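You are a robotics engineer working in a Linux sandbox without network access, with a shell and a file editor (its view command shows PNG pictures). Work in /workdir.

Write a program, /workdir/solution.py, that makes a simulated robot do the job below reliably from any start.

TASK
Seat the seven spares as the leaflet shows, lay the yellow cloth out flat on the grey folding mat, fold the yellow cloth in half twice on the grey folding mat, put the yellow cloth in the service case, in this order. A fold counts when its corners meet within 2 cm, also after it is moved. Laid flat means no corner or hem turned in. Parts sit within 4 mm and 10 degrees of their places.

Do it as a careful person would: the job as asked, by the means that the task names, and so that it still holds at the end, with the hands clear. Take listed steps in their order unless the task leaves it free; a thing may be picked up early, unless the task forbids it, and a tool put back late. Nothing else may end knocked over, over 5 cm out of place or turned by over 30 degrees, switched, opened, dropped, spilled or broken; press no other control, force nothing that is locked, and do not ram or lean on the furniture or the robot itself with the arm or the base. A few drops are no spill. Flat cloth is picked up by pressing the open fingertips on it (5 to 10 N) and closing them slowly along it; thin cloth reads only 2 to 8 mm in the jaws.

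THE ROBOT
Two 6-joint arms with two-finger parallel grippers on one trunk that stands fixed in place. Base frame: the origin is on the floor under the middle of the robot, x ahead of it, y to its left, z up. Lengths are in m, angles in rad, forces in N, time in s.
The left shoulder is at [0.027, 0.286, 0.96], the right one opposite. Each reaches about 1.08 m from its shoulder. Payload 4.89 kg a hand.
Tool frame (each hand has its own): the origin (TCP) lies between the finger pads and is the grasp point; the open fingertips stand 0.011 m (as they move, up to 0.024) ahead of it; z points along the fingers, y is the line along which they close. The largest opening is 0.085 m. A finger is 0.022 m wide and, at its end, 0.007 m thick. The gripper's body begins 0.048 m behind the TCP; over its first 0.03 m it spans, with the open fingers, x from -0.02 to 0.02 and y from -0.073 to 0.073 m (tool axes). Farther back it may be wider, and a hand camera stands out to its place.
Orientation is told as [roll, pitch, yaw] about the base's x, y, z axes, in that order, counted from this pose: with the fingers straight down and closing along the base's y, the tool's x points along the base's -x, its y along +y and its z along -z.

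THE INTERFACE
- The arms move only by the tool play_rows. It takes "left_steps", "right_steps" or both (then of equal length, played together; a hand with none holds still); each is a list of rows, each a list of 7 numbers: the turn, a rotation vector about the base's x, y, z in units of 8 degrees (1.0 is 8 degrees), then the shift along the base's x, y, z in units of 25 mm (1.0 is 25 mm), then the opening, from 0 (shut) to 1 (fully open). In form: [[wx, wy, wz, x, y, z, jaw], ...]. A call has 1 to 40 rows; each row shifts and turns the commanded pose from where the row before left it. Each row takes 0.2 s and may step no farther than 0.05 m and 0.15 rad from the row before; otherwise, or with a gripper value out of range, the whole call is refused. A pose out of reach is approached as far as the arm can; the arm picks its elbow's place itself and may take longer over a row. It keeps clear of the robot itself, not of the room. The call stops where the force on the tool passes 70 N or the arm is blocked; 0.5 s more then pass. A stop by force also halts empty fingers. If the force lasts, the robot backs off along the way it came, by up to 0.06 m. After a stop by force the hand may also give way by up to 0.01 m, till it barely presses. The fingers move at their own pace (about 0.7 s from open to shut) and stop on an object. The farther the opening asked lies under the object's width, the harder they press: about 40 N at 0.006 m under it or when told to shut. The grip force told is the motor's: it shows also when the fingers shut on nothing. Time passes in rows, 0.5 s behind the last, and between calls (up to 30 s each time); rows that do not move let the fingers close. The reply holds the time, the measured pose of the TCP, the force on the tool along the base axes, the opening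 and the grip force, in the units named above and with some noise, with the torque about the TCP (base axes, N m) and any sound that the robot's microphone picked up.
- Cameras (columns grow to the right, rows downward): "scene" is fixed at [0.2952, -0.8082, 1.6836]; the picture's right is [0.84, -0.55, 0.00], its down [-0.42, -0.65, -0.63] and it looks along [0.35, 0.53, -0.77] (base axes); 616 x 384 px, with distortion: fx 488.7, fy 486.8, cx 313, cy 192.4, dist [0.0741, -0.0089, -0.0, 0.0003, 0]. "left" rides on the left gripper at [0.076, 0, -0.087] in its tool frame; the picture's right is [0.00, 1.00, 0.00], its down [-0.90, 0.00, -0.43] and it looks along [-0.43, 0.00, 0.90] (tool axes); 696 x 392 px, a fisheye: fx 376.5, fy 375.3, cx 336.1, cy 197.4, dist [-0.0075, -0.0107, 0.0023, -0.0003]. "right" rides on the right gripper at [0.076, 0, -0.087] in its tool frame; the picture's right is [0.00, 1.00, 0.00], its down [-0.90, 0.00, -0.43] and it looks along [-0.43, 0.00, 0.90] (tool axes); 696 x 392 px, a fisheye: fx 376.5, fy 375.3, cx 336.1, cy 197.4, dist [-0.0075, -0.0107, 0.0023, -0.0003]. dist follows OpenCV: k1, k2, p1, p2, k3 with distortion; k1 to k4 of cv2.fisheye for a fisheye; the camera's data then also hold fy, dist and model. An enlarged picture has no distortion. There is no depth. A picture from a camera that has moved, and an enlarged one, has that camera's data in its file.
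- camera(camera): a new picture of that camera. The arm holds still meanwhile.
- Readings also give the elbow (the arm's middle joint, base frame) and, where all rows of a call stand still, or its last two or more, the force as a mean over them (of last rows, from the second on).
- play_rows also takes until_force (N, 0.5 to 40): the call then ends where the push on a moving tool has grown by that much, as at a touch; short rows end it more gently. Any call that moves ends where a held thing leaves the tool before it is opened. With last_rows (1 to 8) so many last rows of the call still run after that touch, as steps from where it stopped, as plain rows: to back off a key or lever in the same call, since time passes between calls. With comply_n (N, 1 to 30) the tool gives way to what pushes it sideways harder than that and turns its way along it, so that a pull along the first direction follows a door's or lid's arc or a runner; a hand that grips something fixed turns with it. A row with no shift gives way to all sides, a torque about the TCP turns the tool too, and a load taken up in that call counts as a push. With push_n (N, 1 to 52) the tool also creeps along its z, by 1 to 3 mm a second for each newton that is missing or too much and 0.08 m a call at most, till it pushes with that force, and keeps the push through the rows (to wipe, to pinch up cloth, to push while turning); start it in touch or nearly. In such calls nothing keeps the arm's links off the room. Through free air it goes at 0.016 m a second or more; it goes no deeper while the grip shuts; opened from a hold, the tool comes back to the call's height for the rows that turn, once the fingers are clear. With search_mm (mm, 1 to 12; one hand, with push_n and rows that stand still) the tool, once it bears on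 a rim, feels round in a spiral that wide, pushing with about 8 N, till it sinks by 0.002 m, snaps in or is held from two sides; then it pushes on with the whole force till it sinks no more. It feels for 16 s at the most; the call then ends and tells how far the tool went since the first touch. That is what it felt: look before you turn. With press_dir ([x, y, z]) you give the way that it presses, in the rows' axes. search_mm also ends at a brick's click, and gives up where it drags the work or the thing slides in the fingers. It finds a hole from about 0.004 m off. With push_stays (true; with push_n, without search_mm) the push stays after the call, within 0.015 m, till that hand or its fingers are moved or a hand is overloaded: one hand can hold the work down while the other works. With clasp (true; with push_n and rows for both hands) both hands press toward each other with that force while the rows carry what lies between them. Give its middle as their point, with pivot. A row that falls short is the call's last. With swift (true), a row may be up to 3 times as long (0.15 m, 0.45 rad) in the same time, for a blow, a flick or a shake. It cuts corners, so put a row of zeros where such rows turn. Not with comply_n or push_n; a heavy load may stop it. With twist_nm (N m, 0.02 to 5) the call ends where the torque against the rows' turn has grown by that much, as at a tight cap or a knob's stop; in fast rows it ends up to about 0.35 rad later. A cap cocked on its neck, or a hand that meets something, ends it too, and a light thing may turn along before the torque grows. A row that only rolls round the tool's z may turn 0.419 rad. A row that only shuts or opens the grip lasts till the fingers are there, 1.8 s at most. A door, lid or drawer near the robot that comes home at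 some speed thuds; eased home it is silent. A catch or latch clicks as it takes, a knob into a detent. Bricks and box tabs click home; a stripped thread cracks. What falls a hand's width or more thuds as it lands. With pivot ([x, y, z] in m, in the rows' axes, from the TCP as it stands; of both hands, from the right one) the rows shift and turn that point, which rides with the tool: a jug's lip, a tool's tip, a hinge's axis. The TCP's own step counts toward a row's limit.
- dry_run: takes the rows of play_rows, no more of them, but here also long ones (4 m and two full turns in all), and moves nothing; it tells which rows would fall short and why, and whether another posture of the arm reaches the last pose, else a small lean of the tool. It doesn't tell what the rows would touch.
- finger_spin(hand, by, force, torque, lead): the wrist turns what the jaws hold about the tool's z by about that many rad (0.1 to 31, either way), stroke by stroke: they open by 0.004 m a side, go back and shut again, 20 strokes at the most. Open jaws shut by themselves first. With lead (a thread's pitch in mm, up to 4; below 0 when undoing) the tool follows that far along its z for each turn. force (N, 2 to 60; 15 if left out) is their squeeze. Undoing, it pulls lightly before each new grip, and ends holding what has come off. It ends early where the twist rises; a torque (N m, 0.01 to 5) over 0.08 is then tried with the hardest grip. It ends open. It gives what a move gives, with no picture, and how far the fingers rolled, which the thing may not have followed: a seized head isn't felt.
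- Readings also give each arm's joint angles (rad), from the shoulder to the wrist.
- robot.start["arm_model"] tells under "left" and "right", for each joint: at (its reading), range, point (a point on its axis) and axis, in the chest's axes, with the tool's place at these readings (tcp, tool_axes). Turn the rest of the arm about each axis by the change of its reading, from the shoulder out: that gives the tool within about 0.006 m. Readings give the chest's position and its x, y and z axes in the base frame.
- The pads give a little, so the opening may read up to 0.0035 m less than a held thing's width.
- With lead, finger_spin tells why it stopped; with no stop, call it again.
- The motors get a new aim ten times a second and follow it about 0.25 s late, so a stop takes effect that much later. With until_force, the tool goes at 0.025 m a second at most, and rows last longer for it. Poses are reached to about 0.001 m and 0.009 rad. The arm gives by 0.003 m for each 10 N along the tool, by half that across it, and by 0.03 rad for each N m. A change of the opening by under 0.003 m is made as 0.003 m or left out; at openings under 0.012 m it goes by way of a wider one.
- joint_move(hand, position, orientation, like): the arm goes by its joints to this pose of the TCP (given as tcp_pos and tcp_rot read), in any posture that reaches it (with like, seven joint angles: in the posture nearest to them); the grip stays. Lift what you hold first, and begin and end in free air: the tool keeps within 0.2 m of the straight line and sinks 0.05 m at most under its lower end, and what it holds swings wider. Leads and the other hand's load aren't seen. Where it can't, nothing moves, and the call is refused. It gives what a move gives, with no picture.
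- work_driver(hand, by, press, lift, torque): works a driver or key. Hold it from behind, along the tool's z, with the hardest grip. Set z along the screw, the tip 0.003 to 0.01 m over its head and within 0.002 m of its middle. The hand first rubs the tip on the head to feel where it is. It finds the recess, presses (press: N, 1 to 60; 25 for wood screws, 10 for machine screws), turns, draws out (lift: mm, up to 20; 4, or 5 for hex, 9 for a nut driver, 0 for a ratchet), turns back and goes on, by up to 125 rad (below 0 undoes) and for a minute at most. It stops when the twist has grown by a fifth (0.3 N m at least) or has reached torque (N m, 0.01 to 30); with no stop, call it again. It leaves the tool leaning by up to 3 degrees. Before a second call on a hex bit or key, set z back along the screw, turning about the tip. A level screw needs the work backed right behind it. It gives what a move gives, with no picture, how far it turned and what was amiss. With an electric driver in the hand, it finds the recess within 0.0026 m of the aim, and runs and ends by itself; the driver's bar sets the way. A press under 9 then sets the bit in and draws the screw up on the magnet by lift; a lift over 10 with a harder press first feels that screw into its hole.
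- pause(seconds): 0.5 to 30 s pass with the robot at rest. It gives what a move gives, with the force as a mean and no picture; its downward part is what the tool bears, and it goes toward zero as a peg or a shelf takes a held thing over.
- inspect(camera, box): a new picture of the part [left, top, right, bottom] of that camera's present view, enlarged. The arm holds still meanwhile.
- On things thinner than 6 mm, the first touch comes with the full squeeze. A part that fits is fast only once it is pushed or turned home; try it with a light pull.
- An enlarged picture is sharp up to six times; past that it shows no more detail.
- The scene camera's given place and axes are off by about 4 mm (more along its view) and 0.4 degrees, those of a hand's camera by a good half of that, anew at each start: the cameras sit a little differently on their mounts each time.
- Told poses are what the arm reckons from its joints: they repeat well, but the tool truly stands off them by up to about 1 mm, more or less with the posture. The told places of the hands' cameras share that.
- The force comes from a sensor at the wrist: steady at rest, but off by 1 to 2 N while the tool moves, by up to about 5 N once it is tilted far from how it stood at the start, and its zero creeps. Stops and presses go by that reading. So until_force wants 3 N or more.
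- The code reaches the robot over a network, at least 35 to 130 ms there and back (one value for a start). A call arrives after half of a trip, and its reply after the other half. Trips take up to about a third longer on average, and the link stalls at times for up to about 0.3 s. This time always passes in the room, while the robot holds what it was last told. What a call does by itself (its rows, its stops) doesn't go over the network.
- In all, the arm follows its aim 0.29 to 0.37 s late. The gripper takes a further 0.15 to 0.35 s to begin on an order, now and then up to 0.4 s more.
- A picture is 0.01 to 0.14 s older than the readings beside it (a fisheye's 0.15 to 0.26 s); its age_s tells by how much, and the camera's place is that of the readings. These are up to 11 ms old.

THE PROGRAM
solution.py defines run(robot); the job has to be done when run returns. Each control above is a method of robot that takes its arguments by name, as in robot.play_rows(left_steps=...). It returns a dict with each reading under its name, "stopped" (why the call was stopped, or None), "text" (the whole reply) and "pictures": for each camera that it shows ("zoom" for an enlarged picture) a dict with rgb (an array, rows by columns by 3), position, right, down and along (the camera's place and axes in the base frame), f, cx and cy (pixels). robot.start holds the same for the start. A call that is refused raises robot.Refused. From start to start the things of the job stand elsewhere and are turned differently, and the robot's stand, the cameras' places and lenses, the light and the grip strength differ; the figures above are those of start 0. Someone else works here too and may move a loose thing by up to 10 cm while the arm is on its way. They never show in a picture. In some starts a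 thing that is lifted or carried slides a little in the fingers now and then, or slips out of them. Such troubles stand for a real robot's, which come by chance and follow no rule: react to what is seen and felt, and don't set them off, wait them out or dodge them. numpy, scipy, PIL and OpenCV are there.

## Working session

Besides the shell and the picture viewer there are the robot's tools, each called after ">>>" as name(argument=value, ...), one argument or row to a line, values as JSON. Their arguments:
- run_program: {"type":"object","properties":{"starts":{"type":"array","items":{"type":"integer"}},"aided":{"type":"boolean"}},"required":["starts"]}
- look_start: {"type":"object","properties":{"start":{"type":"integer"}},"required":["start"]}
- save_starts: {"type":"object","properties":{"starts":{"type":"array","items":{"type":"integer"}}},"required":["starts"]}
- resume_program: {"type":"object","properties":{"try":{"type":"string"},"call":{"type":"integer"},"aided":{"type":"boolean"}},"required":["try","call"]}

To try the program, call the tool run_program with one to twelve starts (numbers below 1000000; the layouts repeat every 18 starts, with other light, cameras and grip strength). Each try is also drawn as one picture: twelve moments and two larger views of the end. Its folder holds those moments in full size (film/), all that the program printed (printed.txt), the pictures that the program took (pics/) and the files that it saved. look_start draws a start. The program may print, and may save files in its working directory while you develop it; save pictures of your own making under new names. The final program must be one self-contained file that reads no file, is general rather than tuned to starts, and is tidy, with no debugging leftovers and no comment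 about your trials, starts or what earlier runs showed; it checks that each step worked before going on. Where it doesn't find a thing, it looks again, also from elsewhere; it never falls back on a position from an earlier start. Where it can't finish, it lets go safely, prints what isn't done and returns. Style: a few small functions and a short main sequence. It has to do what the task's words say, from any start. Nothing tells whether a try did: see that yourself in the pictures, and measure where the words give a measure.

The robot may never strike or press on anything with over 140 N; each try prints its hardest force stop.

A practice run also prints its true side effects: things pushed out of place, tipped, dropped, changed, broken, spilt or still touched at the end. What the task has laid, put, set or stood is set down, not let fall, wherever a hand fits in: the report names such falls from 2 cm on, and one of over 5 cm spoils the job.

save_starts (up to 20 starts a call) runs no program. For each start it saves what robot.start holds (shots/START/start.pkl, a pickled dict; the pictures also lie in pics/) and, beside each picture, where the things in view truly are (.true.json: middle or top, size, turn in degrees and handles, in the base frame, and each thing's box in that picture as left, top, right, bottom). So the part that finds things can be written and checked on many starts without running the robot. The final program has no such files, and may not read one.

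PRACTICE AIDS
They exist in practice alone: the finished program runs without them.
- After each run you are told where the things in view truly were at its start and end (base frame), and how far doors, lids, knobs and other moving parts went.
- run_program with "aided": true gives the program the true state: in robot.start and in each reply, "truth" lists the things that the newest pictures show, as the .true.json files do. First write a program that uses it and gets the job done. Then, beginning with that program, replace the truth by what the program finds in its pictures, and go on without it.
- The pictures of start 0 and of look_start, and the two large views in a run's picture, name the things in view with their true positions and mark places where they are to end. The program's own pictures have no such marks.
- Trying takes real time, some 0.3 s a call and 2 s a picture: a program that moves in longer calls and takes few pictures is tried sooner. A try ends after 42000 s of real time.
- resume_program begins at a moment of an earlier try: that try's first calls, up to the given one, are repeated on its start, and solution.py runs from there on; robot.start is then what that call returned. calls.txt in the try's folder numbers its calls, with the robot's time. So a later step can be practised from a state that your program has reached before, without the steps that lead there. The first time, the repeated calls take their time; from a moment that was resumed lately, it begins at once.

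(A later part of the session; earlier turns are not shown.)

View /tmp/a.png

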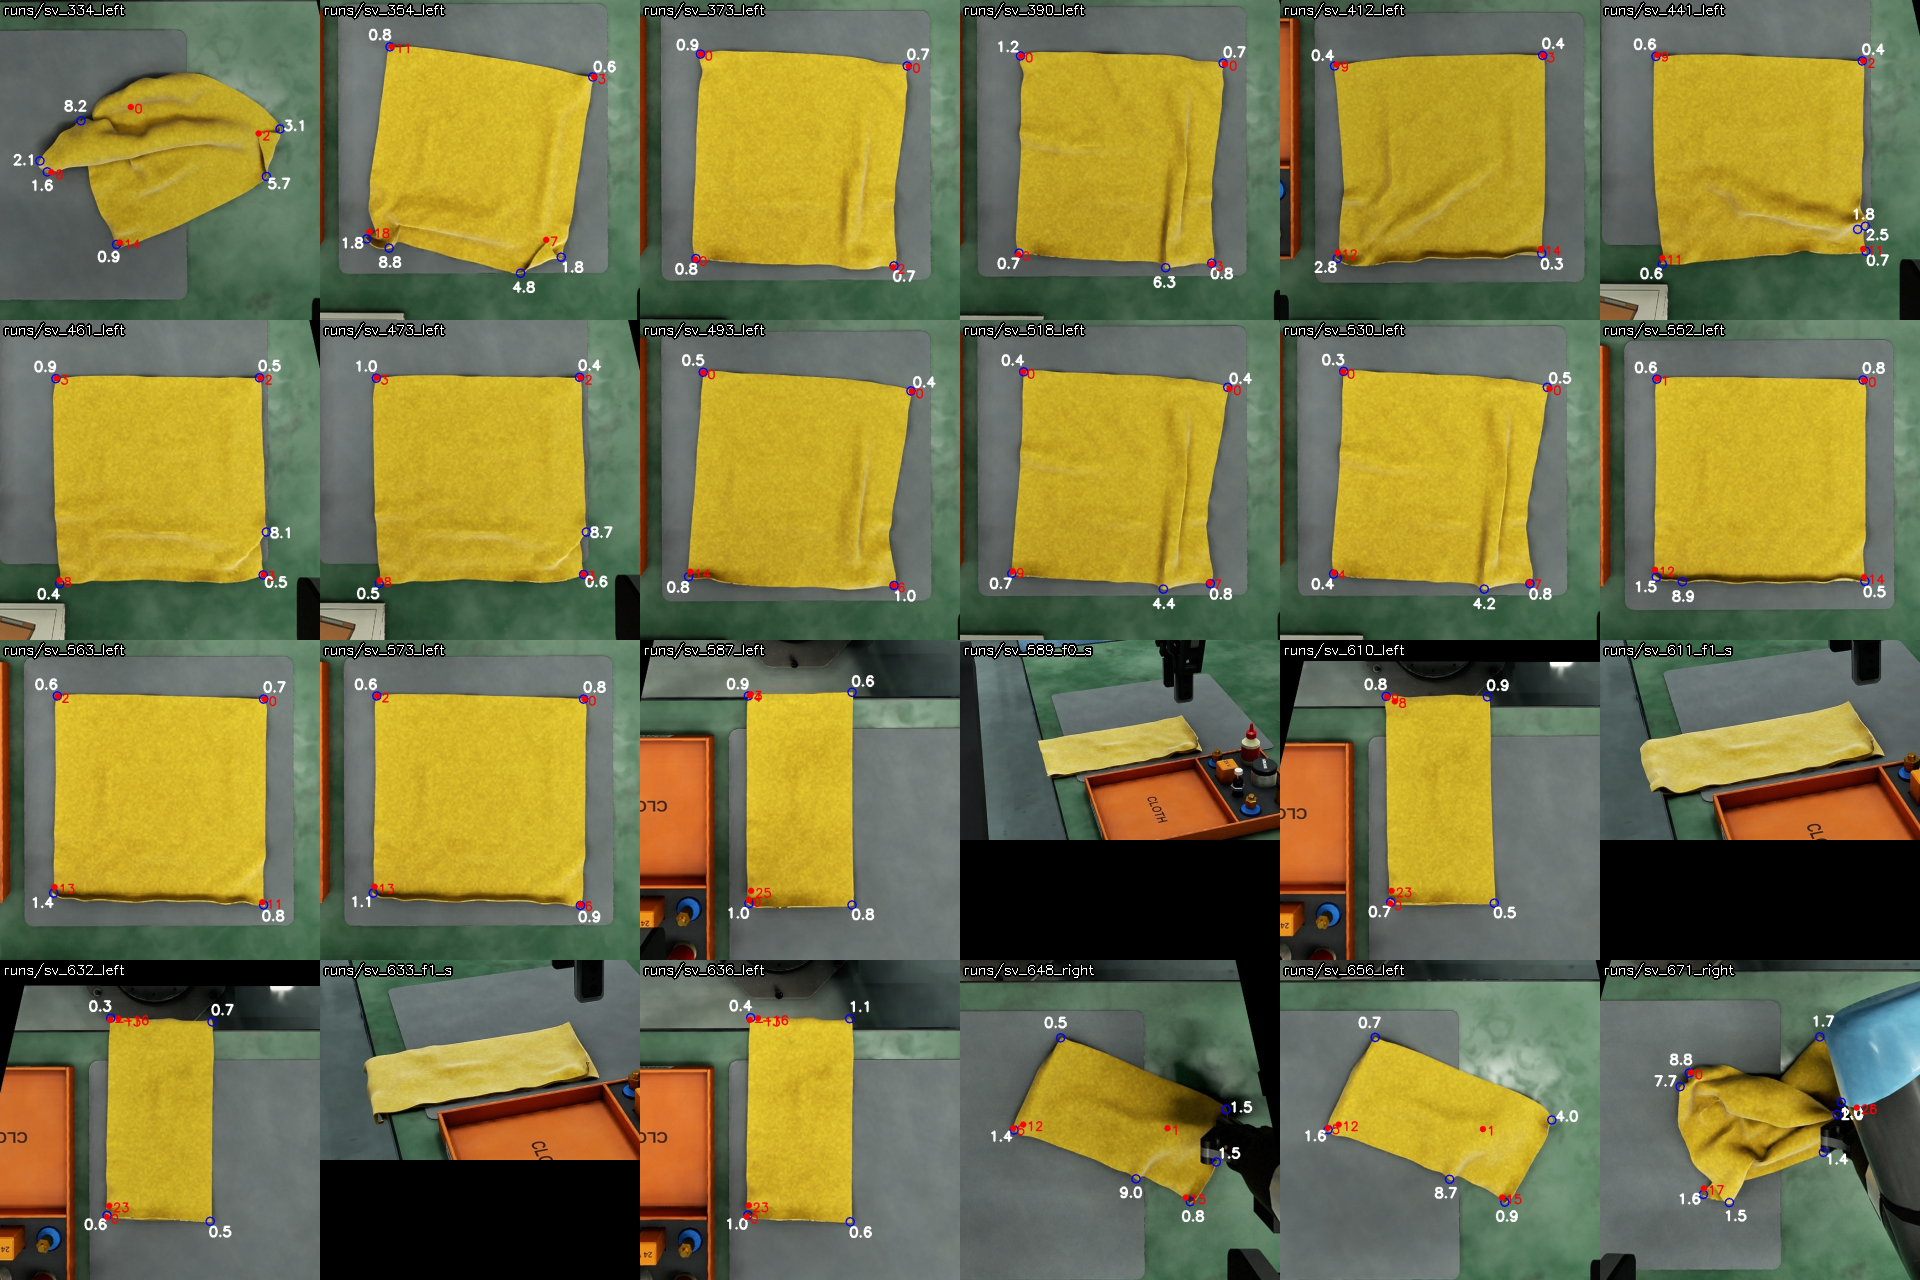

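```bash
cd /workdir && wc -l src/*.py && cat build.sh b.sh && cat src/a_base.py
```

```text
   204 src/a_base.py
   135 src/b_see.py
   476 src/c_spares.py
   190 src/d_see.py
   498 src/e_flat.py
   155 src/f_fold.py
    27 src/g_main.py
    17 src/m_cal.py
    13 src/m_cloth.py
    14 src/m_drop.py
   237 src/m_e1.py
    21 src/m_e2.py
    13 src/m_flat.py
    37 src/m_g1.py
    31 src/m_g2.py
    39 src/m_h1.py
    33 src/m_h2.py
    15 src/m_h3.py
    14 src/m_spares.py
    19 src/m_t1.py
    33 src/m_t2.py
    22 src/m_t3.py
    37 src/m_u1.py
    42 src/m_u2.py
    23 src/m_u3.py
    14 src/m_u4.py
    35 src/m_v1.py
    12 src/m_v2.py
    39 src/m_v3.py
    16 src/m_v4.py
    50 src/m_w1.py
    46 src/m_w2.py
    12 src/m_w3.py
     6 src/m_w4.py
    35 src/m_w5.py
    29 src/m_w6.py
    31 src/m_x1.py
    28 src/m_x2.py
    22 src/m_x3.py
    30 src/m_x4.py
    26 src/m_x5.py
    33 src/m_y1.py
    49 src/m_y2.py
    25 src/m_y3.py
    20 src/m_y4.py
    22 src/m_y5.py
    18 src/m_z1.py
    40 src/m_z2.py
    31 src/m_z3.py
    37 src/m_z4.py
    26 src/m_z5.py
     2 src/state.py
    54 src/x_dev.py
   187 src/x_e.py
   112 src/x_g.py
    47 src/x_prim.py
    70 src/x_s.py
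    20 src/x_u.py
    23 src/x_v.py
    52 src/x_w.py
  3644 total
#!/bin/bash
# usage: build.sh files...   (dev build);  FINAL=1 build.sh files...
cd /workdir/src
if [ -n "$FINAL" ]; then cat "$@" | grep -v '#D$' > ../solution.py; else cat "$@" > ../solution.py; fi
cd ..; python3 -c "import ast;ast.parse(open('solution.py').read())" && wc -l solution.py
#!/bin/bash
./build.sh a_base.py b_see.py c_spares.py d_see.py e_flat.py $( [ -f src/f_fold.py ] && echo f_fold.py ) x_dev.py state.py "$@"
"""Pack the service case: seat the seven spares, then flatten the cloth, fold it twice and stow it."""
from collections import namedtuple
from itertools import chain, permutations
from types import SimpleNamespace

import cv2
import numpy as np
from scipy.ndimage import gaussian_filter1d, maximum_filter1d
from scipy.optimize import least_squares
from scipy.spatial.transform import Rotation
import pickle, time  #D
T0 = time.time()  #D
np.set_printoptions(precision=4, suppress=True, linewidth=200)  #D
def small(p): return dict(p, rgb=p['rgb'].round().clip(0, 255).astype(np.uint8))  #D
def log(*a):  #D
    with open('log.txt', 'a') as f: print(*a, file=f)  #D

HANDS = ('left', 'right')
ARM_ROOT = {'left': np.array([0.06, 0.42, 0.96]), 'right': np.array([0.06, -0.42, 0.96])}
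OPEN = 0.085
TABLE = 0.74


class Unfinished(Exception):
    """A step of the job could not be done."""


# ---------------------------------------------------------------- geometry

def wrap(angle, period=360):
    return (angle + period / 2) % period - period / 2


def heading(v):
    return np.degrees(np.arctan2(v[1], v[0]))


def along(degrees):
    return np.array([np.cos(np.radians(degrees)), np.sin(np.radians(degrees))])


def norm(v):
    return np.linalg.norm(v, axis=-1)


def unit(v):
    return np.asarray(v, float) / (norm(v)[..., None] + 1e-12)


def turned(points, degrees):
    c, s = along(degrees)
    return np.asarray(points, float) @ np.array([[c, s], [-s, c]])


def placed(points, pose):
    """Points given in the frame of a thing at pose (x, y, turn), in the base frame."""
    return pose[:2] + turned(points, pose[2])


def local(points, pose):
    """The reverse of placed."""
    return turned(np.asarray(points)[..., :2] - pose[:2], -pose[2])


def axes(yaw, pitch=0, roll=0):
    """Tool axes; pitch swings the fingers forward and roll to the left, as seen at that yaw."""
    return Rotation.from_euler('yxz', [-pitch, roll, yaw], degrees=True).as_matrix() @ np.diag([-1, 1, -1])


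def tip_ahead(opening):
    return np.interp(opening, [0, 0.02, 0.04, 0.06, OPEN], [0.0245, 0.024, 0.022, 0.0185, 0.011])


def reaches(hand, point, yaw, pitch=0, roll=0):
    """Whether the upper arm and forearm can span the way to the wrist in this pose."""
    fingers = axes(yaw, pitch, roll)[:, 2]
    wrist = point - 0.2421 * fingers - ARM_ROOT[hand]
    offset = np.degrees(np.arcsin(min(1, 0.134 / norm(wrist[:2]))))
    ahead = np.r_[along(heading(wrist) + (offset if hand == 'left' else -offset)), 0]
    link = unit(np.cross(fingers, [-ahead[1], ahead[0], 0]))
    span = wrist - 0.1 * link * np.sign(link @ ahead)
    return np.hypot(span @ ahead, span[2]) < 0.797


def lean(hand, point, yaw, level=False):
    """The least (pitch, roll) that brings a point within reach; level keeps both fingertips equally high."""
    way = along(heading(point - ARM_ROOT[hand]) - yaw)
    if level:
        way = np.array([np.sign(way[0]), 0])
    return way * next((tilt for tilt in range(50) if reaches(hand, point, yaw, *way * tilt)), 50)


# ---------------------------------------------------------------- the robot

class Arms:
    """Moves and looks. A goal holds any of: p (place), by (shift), yaw, tilt (pitch, roll), w (opening)."""

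    def __init__(self, robot):
        self.robot, self.reading = robot, robot.start
        if 'left_tcp_pos' not in self.reading: self.reading = robot.pause(seconds=0.5)  #D
        self.jaw = {hand: OPEN for hand in HANDS}
        self.jaw = {h: min(OPEN, self.width(h)) if self.width(h) > 0.012 else 0. for h in HANDS}  #D
        self.lens = {hand: robot.camera(camera=hand)['pictures'][hand] for hand in HANDS}
        self.mount, self.tint = dict.fromkeys(HANDS, np.zeros(6)), dict.fromkeys(HANDS, 1)
        self.n = 2; self.truth = None  #D

    def pos(self, hand):
        return np.array(self.reading[hand + '_tcp_pos'])

    def angles(self, hand):
        pitch, roll, yaw = Rotation.from_euler('xyz', self.reading[hand + '_tcp_rot']).as_euler('yxz', degrees=True)
        middle = -35 if hand == 'left' else 35
        return np.array([middle + wrap(yaw - middle), -pitch, roll])

    def width(self, hand):
        return self.reading[hand + '_width']

    def say(s, tag, *hs):  #D
        for h in hs: log('%3d %4.0fs(%4.0f) %-8s %-5s p=%s a=%s w=%.4f F=%s g=%.0f T=%s' % (s.n, s.reading['clock'], time.time() - T0, tag, h, s.pos(h), s.angles(h).round(), s.width(h), np.array(s.reading[h + '_ft_force']), s.reading[h + '_finger_force'], np.array(s.reading[h + '_wrist_torque'])))  #D
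    def thing(s, name):  #D
        return [t for t in s.truth or [] if name in t['name']]  #D
    def rows(self, legs, step):
        """Rows for the legs, each a dict of goals by hand, and where they end."""
        now = {hand: np.r_[self.pos(hand), self.angles(hand), self.jaw[hand]]
               for hand in HANDS if any(hand in leg for leg in legs)}
        rows = {hand: [] for hand in now}
        for leg in legs:
            then = {}
            for hand, old in now.items():
                goal = leg.get(hand, {})
                point = goal.get('p', old[:3]) + np.array(goal.get('by', (0, 0, 0)))
                yaw = goal.get('yaw', old[3])
                tilt = goal.get('tilt', lean(hand, point, yaw) if 'p' in goal else old[4:6])
                then[hand] = np.r_[point, yaw, tilt, goal.get('w', old[6])]
            count = leg.get('n') or int(max(max(norm((then[h] - now[h])[:3]) / leg.get('step', step),
                                                norm((then[h] - now[h])[3:6]) / 7.5) for h in now)) + 1
            for hand in now:
                path = np.linspace(now[hand], then[hand], count + 1)
                for a, b in zip(path, path[1:]):
                    turn = Rotation.from_matrix(axes(*b[3:6]) @ axes(*a[3:6]).T).as_rotvec(degrees=True)
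                    opening = b[6] if 'n' in leg else then[hand][6]
                    rows[hand].append(np.r_[turn / 8, (b - a)[:3] / 0.025, np.clip(opening / OPEN, 0, 1)].tolist())
            now = then
        return rows, now

    def move(self, *legs, step=0.045, **options):
        """Play the legs; tells whether every hand got to its goal."""
        rows, end = self.rows(legs, step)
        for first in range(0, len(next(iter(rows.values()))), 40):
            steps = {hand + '_steps': rows[hand][first:first + 40] for hand in rows}
            self.reading = self.robot.play_rows(**steps, **options)
            self.n += 1  #D
            if self.reading['stopped']:
                if 'as much as was asked' not in self.reading['stopped']: log('  STOPPED', self.n, self.reading['stopped'])  #D
                break
        self.jaw.update({hand: end[hand][6] for hand in end})
        for h in end:  #D
            if norm(end[h][:3] - self.pos(h)) > 0.008 and not options: log('  SHORT', self.n, h, end[h], self.pos(h), self.angles(h), [l for l in self.reading['text'].split('\n') if not l.startswith(('left_', 'right_', 'chest', 'clock'))])  #D
        if 'sound' in self.reading['text'] or 'hear' in self.reading['text']: log('  SOUND', self.n, [l for l in self.reading['text'].split('\n') if 'sound' in l or 'hear' in l])  #D
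        return not self.reading['stopped'] and all(norm(end[hand][:3] - self.pos(hand)) < 0.006 for hand in end)

    def can(self, *legs):
        """Whether the arms could play the legs."""
        rows, _ = self.rows(legs, 0.2)
        self.n += 1  #D
        return 'fall short' not in self.robot.dry_run(**{hand + '_steps': rows[hand] for hand in rows})['text']

    def go(self, hand, *goals, **options):
        return self.move(*[{hand: goal} for goal in goals], **options)

    def park(self, hand):
        """Lift a hand and draw it back to its own side."""
        here = self.pos(hand)
        self.go(hand, dict(p=[*here[:2], max(here[2], TABLE + 0.2)]),
                dict(p=[0.38, 0.58 if hand == 'left' else -0.58, TABLE + 0.42], yaw=0))

    def look(self, hand, at=None, radius=None):
        """A still picture from a hand: its whole view, or enlarged round a point."""
        self.reading = self.robot.pause(seconds=0.5)
        if at is None:
            reply = self.robot.camera(camera=hand)
            self.n += 2; self.truth = reply.get('truth')  #D
            return trued(reply['pictures'][hand], self.mount[hand], self.tint[hand])
        frame = axes(*self.angles(hand))
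        right, down, ahead = np.array([[0, 1, 0], [-0.9, 0, -0.43], [-0.43, 0, 0.9]]) @ frame.T
        view = dict(self.lens[hand], position=self.pos(hand) + frame @ [0.076, 0, -0.087],
                    right=right, down=down, along=ahead)
        rim = project(view, [np.add(at, [*radius * along(a), 0]) for a in range(0, 360, 30)])
        low = np.clip(rim.min(0), 0, [636, 332])
        high = np.clip(rim.max(0), low + 60, [696, 392])
        reply = self.robot.inspect(camera=hand, box=[int(v) for v in (*low, *high)])
        self.n += 2; self.truth = reply.get('truth')  #D
        return trued(reply['pictures']['zoom'], self.mount[hand], self.tint[hand])

    def view(self, hand, at, radius, height, yaw=0, pitch=0, back=0.03):
        """Bring a hand as nearly over a point as it reaches, height above the table, and look at the point."""
        point = np.r_[at[:2] - along(yaw) * (back + height * np.tan(np.radians(pitch))), TABLE + height]
        while not reaches(hand, point, yaw, *lean(hand, point, yaw).clip(-10, 10) + [pitch, 0]):
            point[:2] -= 0.005 * unit(point[:2] - ARM_ROOT[hand][:2])
        tilt = (pitch, 0) if reaches(hand, point, yaw, pitch) else lean(hand, point, yaw).clip(-10, 10) + [pitch, 0]
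        here = self.pos(hand)
        rise = [dict(p=[*here[:2], min(point[2], TABLE + 0.16)])] if here[2] < min(point[2], TABLE + 0.14) - 0.005 else []
        self.go(hand, *rise, dict(p=point, yaw=yaw, tilt=tilt))
        return self.look(hand, at, radius)
```

```bash
cd /workdir && cat src/b_see.py
```

```text
# ---------------------------------------------------------------- pictures

def trued(pic, mount, tint=1):
    """The picture with its camera's place and axes corrected by mount (a turn and a shift), and its colours by tint."""
    frame = np.array([pic['right'], pic['down'], pic['along']]).T
    right, down, ahead = (frame @ Rotation.from_rotvec(mount[:3]).as_matrix()).T
    return dict(pic, rgb=pic['rgb'] * np.float32(tint), right=right, down=down, along=ahead, position=pic['position'] + frame @ mount[3:])


def project(pic, points):
    frame = np.array([pic['right'], pic['down'], pic['along']]).T
    x, y, z = np.moveaxis((np.asarray(points, float) - pic['position']) @ frame, -1, 0)
    if pic.get('model') == 'fisheye':
        r = np.hypot(x, y) + 1e-12
        angle = np.arctan2(r, z)
        scale = angle * np.polyval([*pic['dist'][::-1], 1], angle ** 2) / r
    else:
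        scale = 1 / np.maximum(z, 1e-6)
    return np.stack([pic['cx'] + pic['f'] * x * scale, pic['cy'] + pic.get('fy', pic['f']) * y * scale], -1)


def unproject(pic, pixel, z):
    """Where the ray through a pixel of an enlarged picture meets height z."""
    ray = (pixel - [pic['cx'], pic['cy']]) / pic['f'] @ np.array([pic['right'], pic['down']]) + pic['along']
    return pic['position'] + ray * (z - pic['position'][2]) / ray[2]


def sample(pic, places, z):
    """The colours at a grid of places (x, y) at height z, NaN where unseen."""
    u, v = np.moveaxis(project(pic, np.dstack([places, np.full(places.shape[:2], z)])), -1, 0).astype(np.float32)
    return cv2.remap(pic['rgb'].astype(np.float32), u, v, cv2.INTER_LINEAR, borderValue=(np.nan,) * 3)


def grid(mid, half, px):
    """Places px apart round mid: rows along x, columns along y."""
    n = round(half / px)
    return mid[:2] + np.dstack(np.mgrid[-n:n + 1, -n:n + 1]) * px


def blur(image, sigma):
    return cv2.GaussianBlur(image, (0, 0), sigma)


def paint(image, colour):
    """How surely each pixel has a colour, from 0 to 1."""
    red, green, blue = np.moveaxis(np.log(image + 12), -1, 0)
    a, b = red - green, blue - green
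    grey = (0.2 - abs(a), 0.2 - abs(b), (a + b) / 2 + 0.13)
    margins = {'green': (-0.05 - a, -0.04 - b, a + 0.7), 'red': (a - 1.1,), 'blue': (-0.5 - a, b - 0.05),
               'orange': (a - 0.08, 1 - a, -0.35 - b), 'brown': (a - 0.05, -0.25 - b),
               'amber': (a - 0.05, 0.6 - a, -0.85 - b), 'yellow': (a + 0.12, -0.04 - a - b / 3, -0.6 - b),
               'pale': (0.18 - abs(a), b + 0.45, green - 5), 'grey': grey, 'dark': (*grey, 5.2 - green),
               'white': ((green - 5.22) / 6, 0.25 - abs(a)), 'black': ((4.5 - np.maximum(red, green)) / 18,)}[colour]
    return np.nan_to_num(np.clip(0.5 + 12 * np.min(margins, 0), 0, 1))


def edges(image):
    """Edge directions as complex numbers of twice their angle, about 1 long on a clear edge."""
    dx, dy = np.nan_to_num(np.gradient(np.atleast_3d(blur(np.log(image + 25), 1)), axis=(0, 1)))
    field = ((dx + 1j * dy) ** 2).sum(-1)
    return field / (2.5 * blur(abs(field), 3) + 0.002)


def foam_only(image):
    """One channel in which the foam's top stands out from both the dark walls and the orange floors of its pockets."""
    shade = image[..., 2:] - 0.55 * image[..., :1]
    return 100 * np.clip(shade / np.median(np.r_[shade[shade > 8], 25]), 0.4, 1.3)


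def circle(radius, x=0, y=0):
    """Outlines are given in mm and kept as rows of (x, y, normal) in m."""
    out = along(np.arange(0, 360, 7.5)).T
    return np.c_[([x, y] + radius * out) / 1000, out]


def stroke(a, b):
    dx, dy = unit(np.subtract(b, a))
    count = int(np.clip(norm(np.subtract(b, a)) / 2.5, 2, 14))
    return np.c_[np.linspace(a, b, count + 2)[1:-1] / 1000, np.tile([dy, -dx], (count, 1))]


def box(dx, dy, x=0, y=0):
    corners = np.array([[dx, dy], [-dx, dy], [-dx, -dy], [dx, -dy]]) + [x, y]
    return np.vstack([stroke(a, b) for a, b in zip(corners, np.roll(corners, -1, 0))])


def match(pics, marks, mid, reach, px, turns=(0,), floor=TABLE):
    """Scores for every turn and place near mid. A mark is (mm above floor, outline, 'edge', 'rim' or colour, weight)."""
    pad = int(max(norm(shape[:, :2]).max() for _, shape, _, _ in marks) / px) + 2
    half = round(reach / px)
    size = 2 * half + 1
    score, seen = np.zeros((len(turns), size, size), np.float32), np.zeros((size, size))
    for pic in pics:
        maps = {z: sample(pic, grid(mid, (half + pad) * px, px), floor + z / 1000) for z in {mark[0] for mark in marks}}
        fields = {}
        for z, shape, cue, weight in marks:
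            if (z, cue) not in fields:
                image = foam_only(maps[z]) if cue == 'rim' else maps[z]
                fields[z, cue] = edges(image) if cue in ('edge', 'rim') else paint(image, cue)
            field = fields[z, cue]
            for k, turn in enumerate(turns):
                cells = np.rint(turned(shape[:, :2], turn) / px).astype(int) + pad
                ways = (turned(shape[:, 2:], turn) @ [1, -1j]) ** 2 if np.iscomplexobj(field) else np.ones(len(shape))
                for (i, j), way in zip(cells, (ways * weight / len(shape)).tolist()):
                    score[k] += (field[i:i + size, j:j + size] * way).real
        seen += ~np.isnan(maps[z][pad:-pad, pad:-pad, 0])
    return score / np.maximum(seen, min(2, len(pics))) / sum(max(mark[3], 0) for mark in marks)


def locate(pics, marks, mid, reach, px, turns=(0,), floor=TABLE):
    """The best score near mid and its pose (x, y, turn)."""
    score = match(pics, marks, mid, reach, px, turns, floor)
    k, i, j = np.unravel_index(score.argmax(), score.shape)
    return score.max(), np.r_[mid[:2] + (np.array([i, j]) - round(reach / px)) * px, turns[k]]


def calibrate(pics, landmarks, pose, px):
    """How a camera truly sits on its hand, from a thing's landmarks (mark, place on it) in several views."""
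    sightings = []
    for pic in pics:
        for mark, spot in landmarks:
            score, at = locate([pic], [mark], placed(spot, pose), 50 * px, px, (pose[2],))
            z = TABLE + mark[0] / 1000
            if score > 0.3:
                sightings.append((pic, project(pic, [*at[:2], z]), z, spot))

    def misses(x):
        seen = [unproject(trued(pic, x[:6]), pixel, z)[:2] - placed(spot, x[6:]) for pic, pixel, z, spot in sightings]
        return np.r_[np.ravel(seen) / 0.0003, x[:3] / 0.004, x[3:6] / 0.0025]

    fit = least_squares(misses, np.r_[np.zeros(6), pose], loss='soft_l1', x_scale='jac')
    log('   calib', len(sightings), np.degrees(fit.x[:3]), fit.x[3:6] * 1000, fit.x[6:], np.median(abs(fit.fun)) * 0.3)  #D
    return fit.x[:6], fit.x[6:]
```

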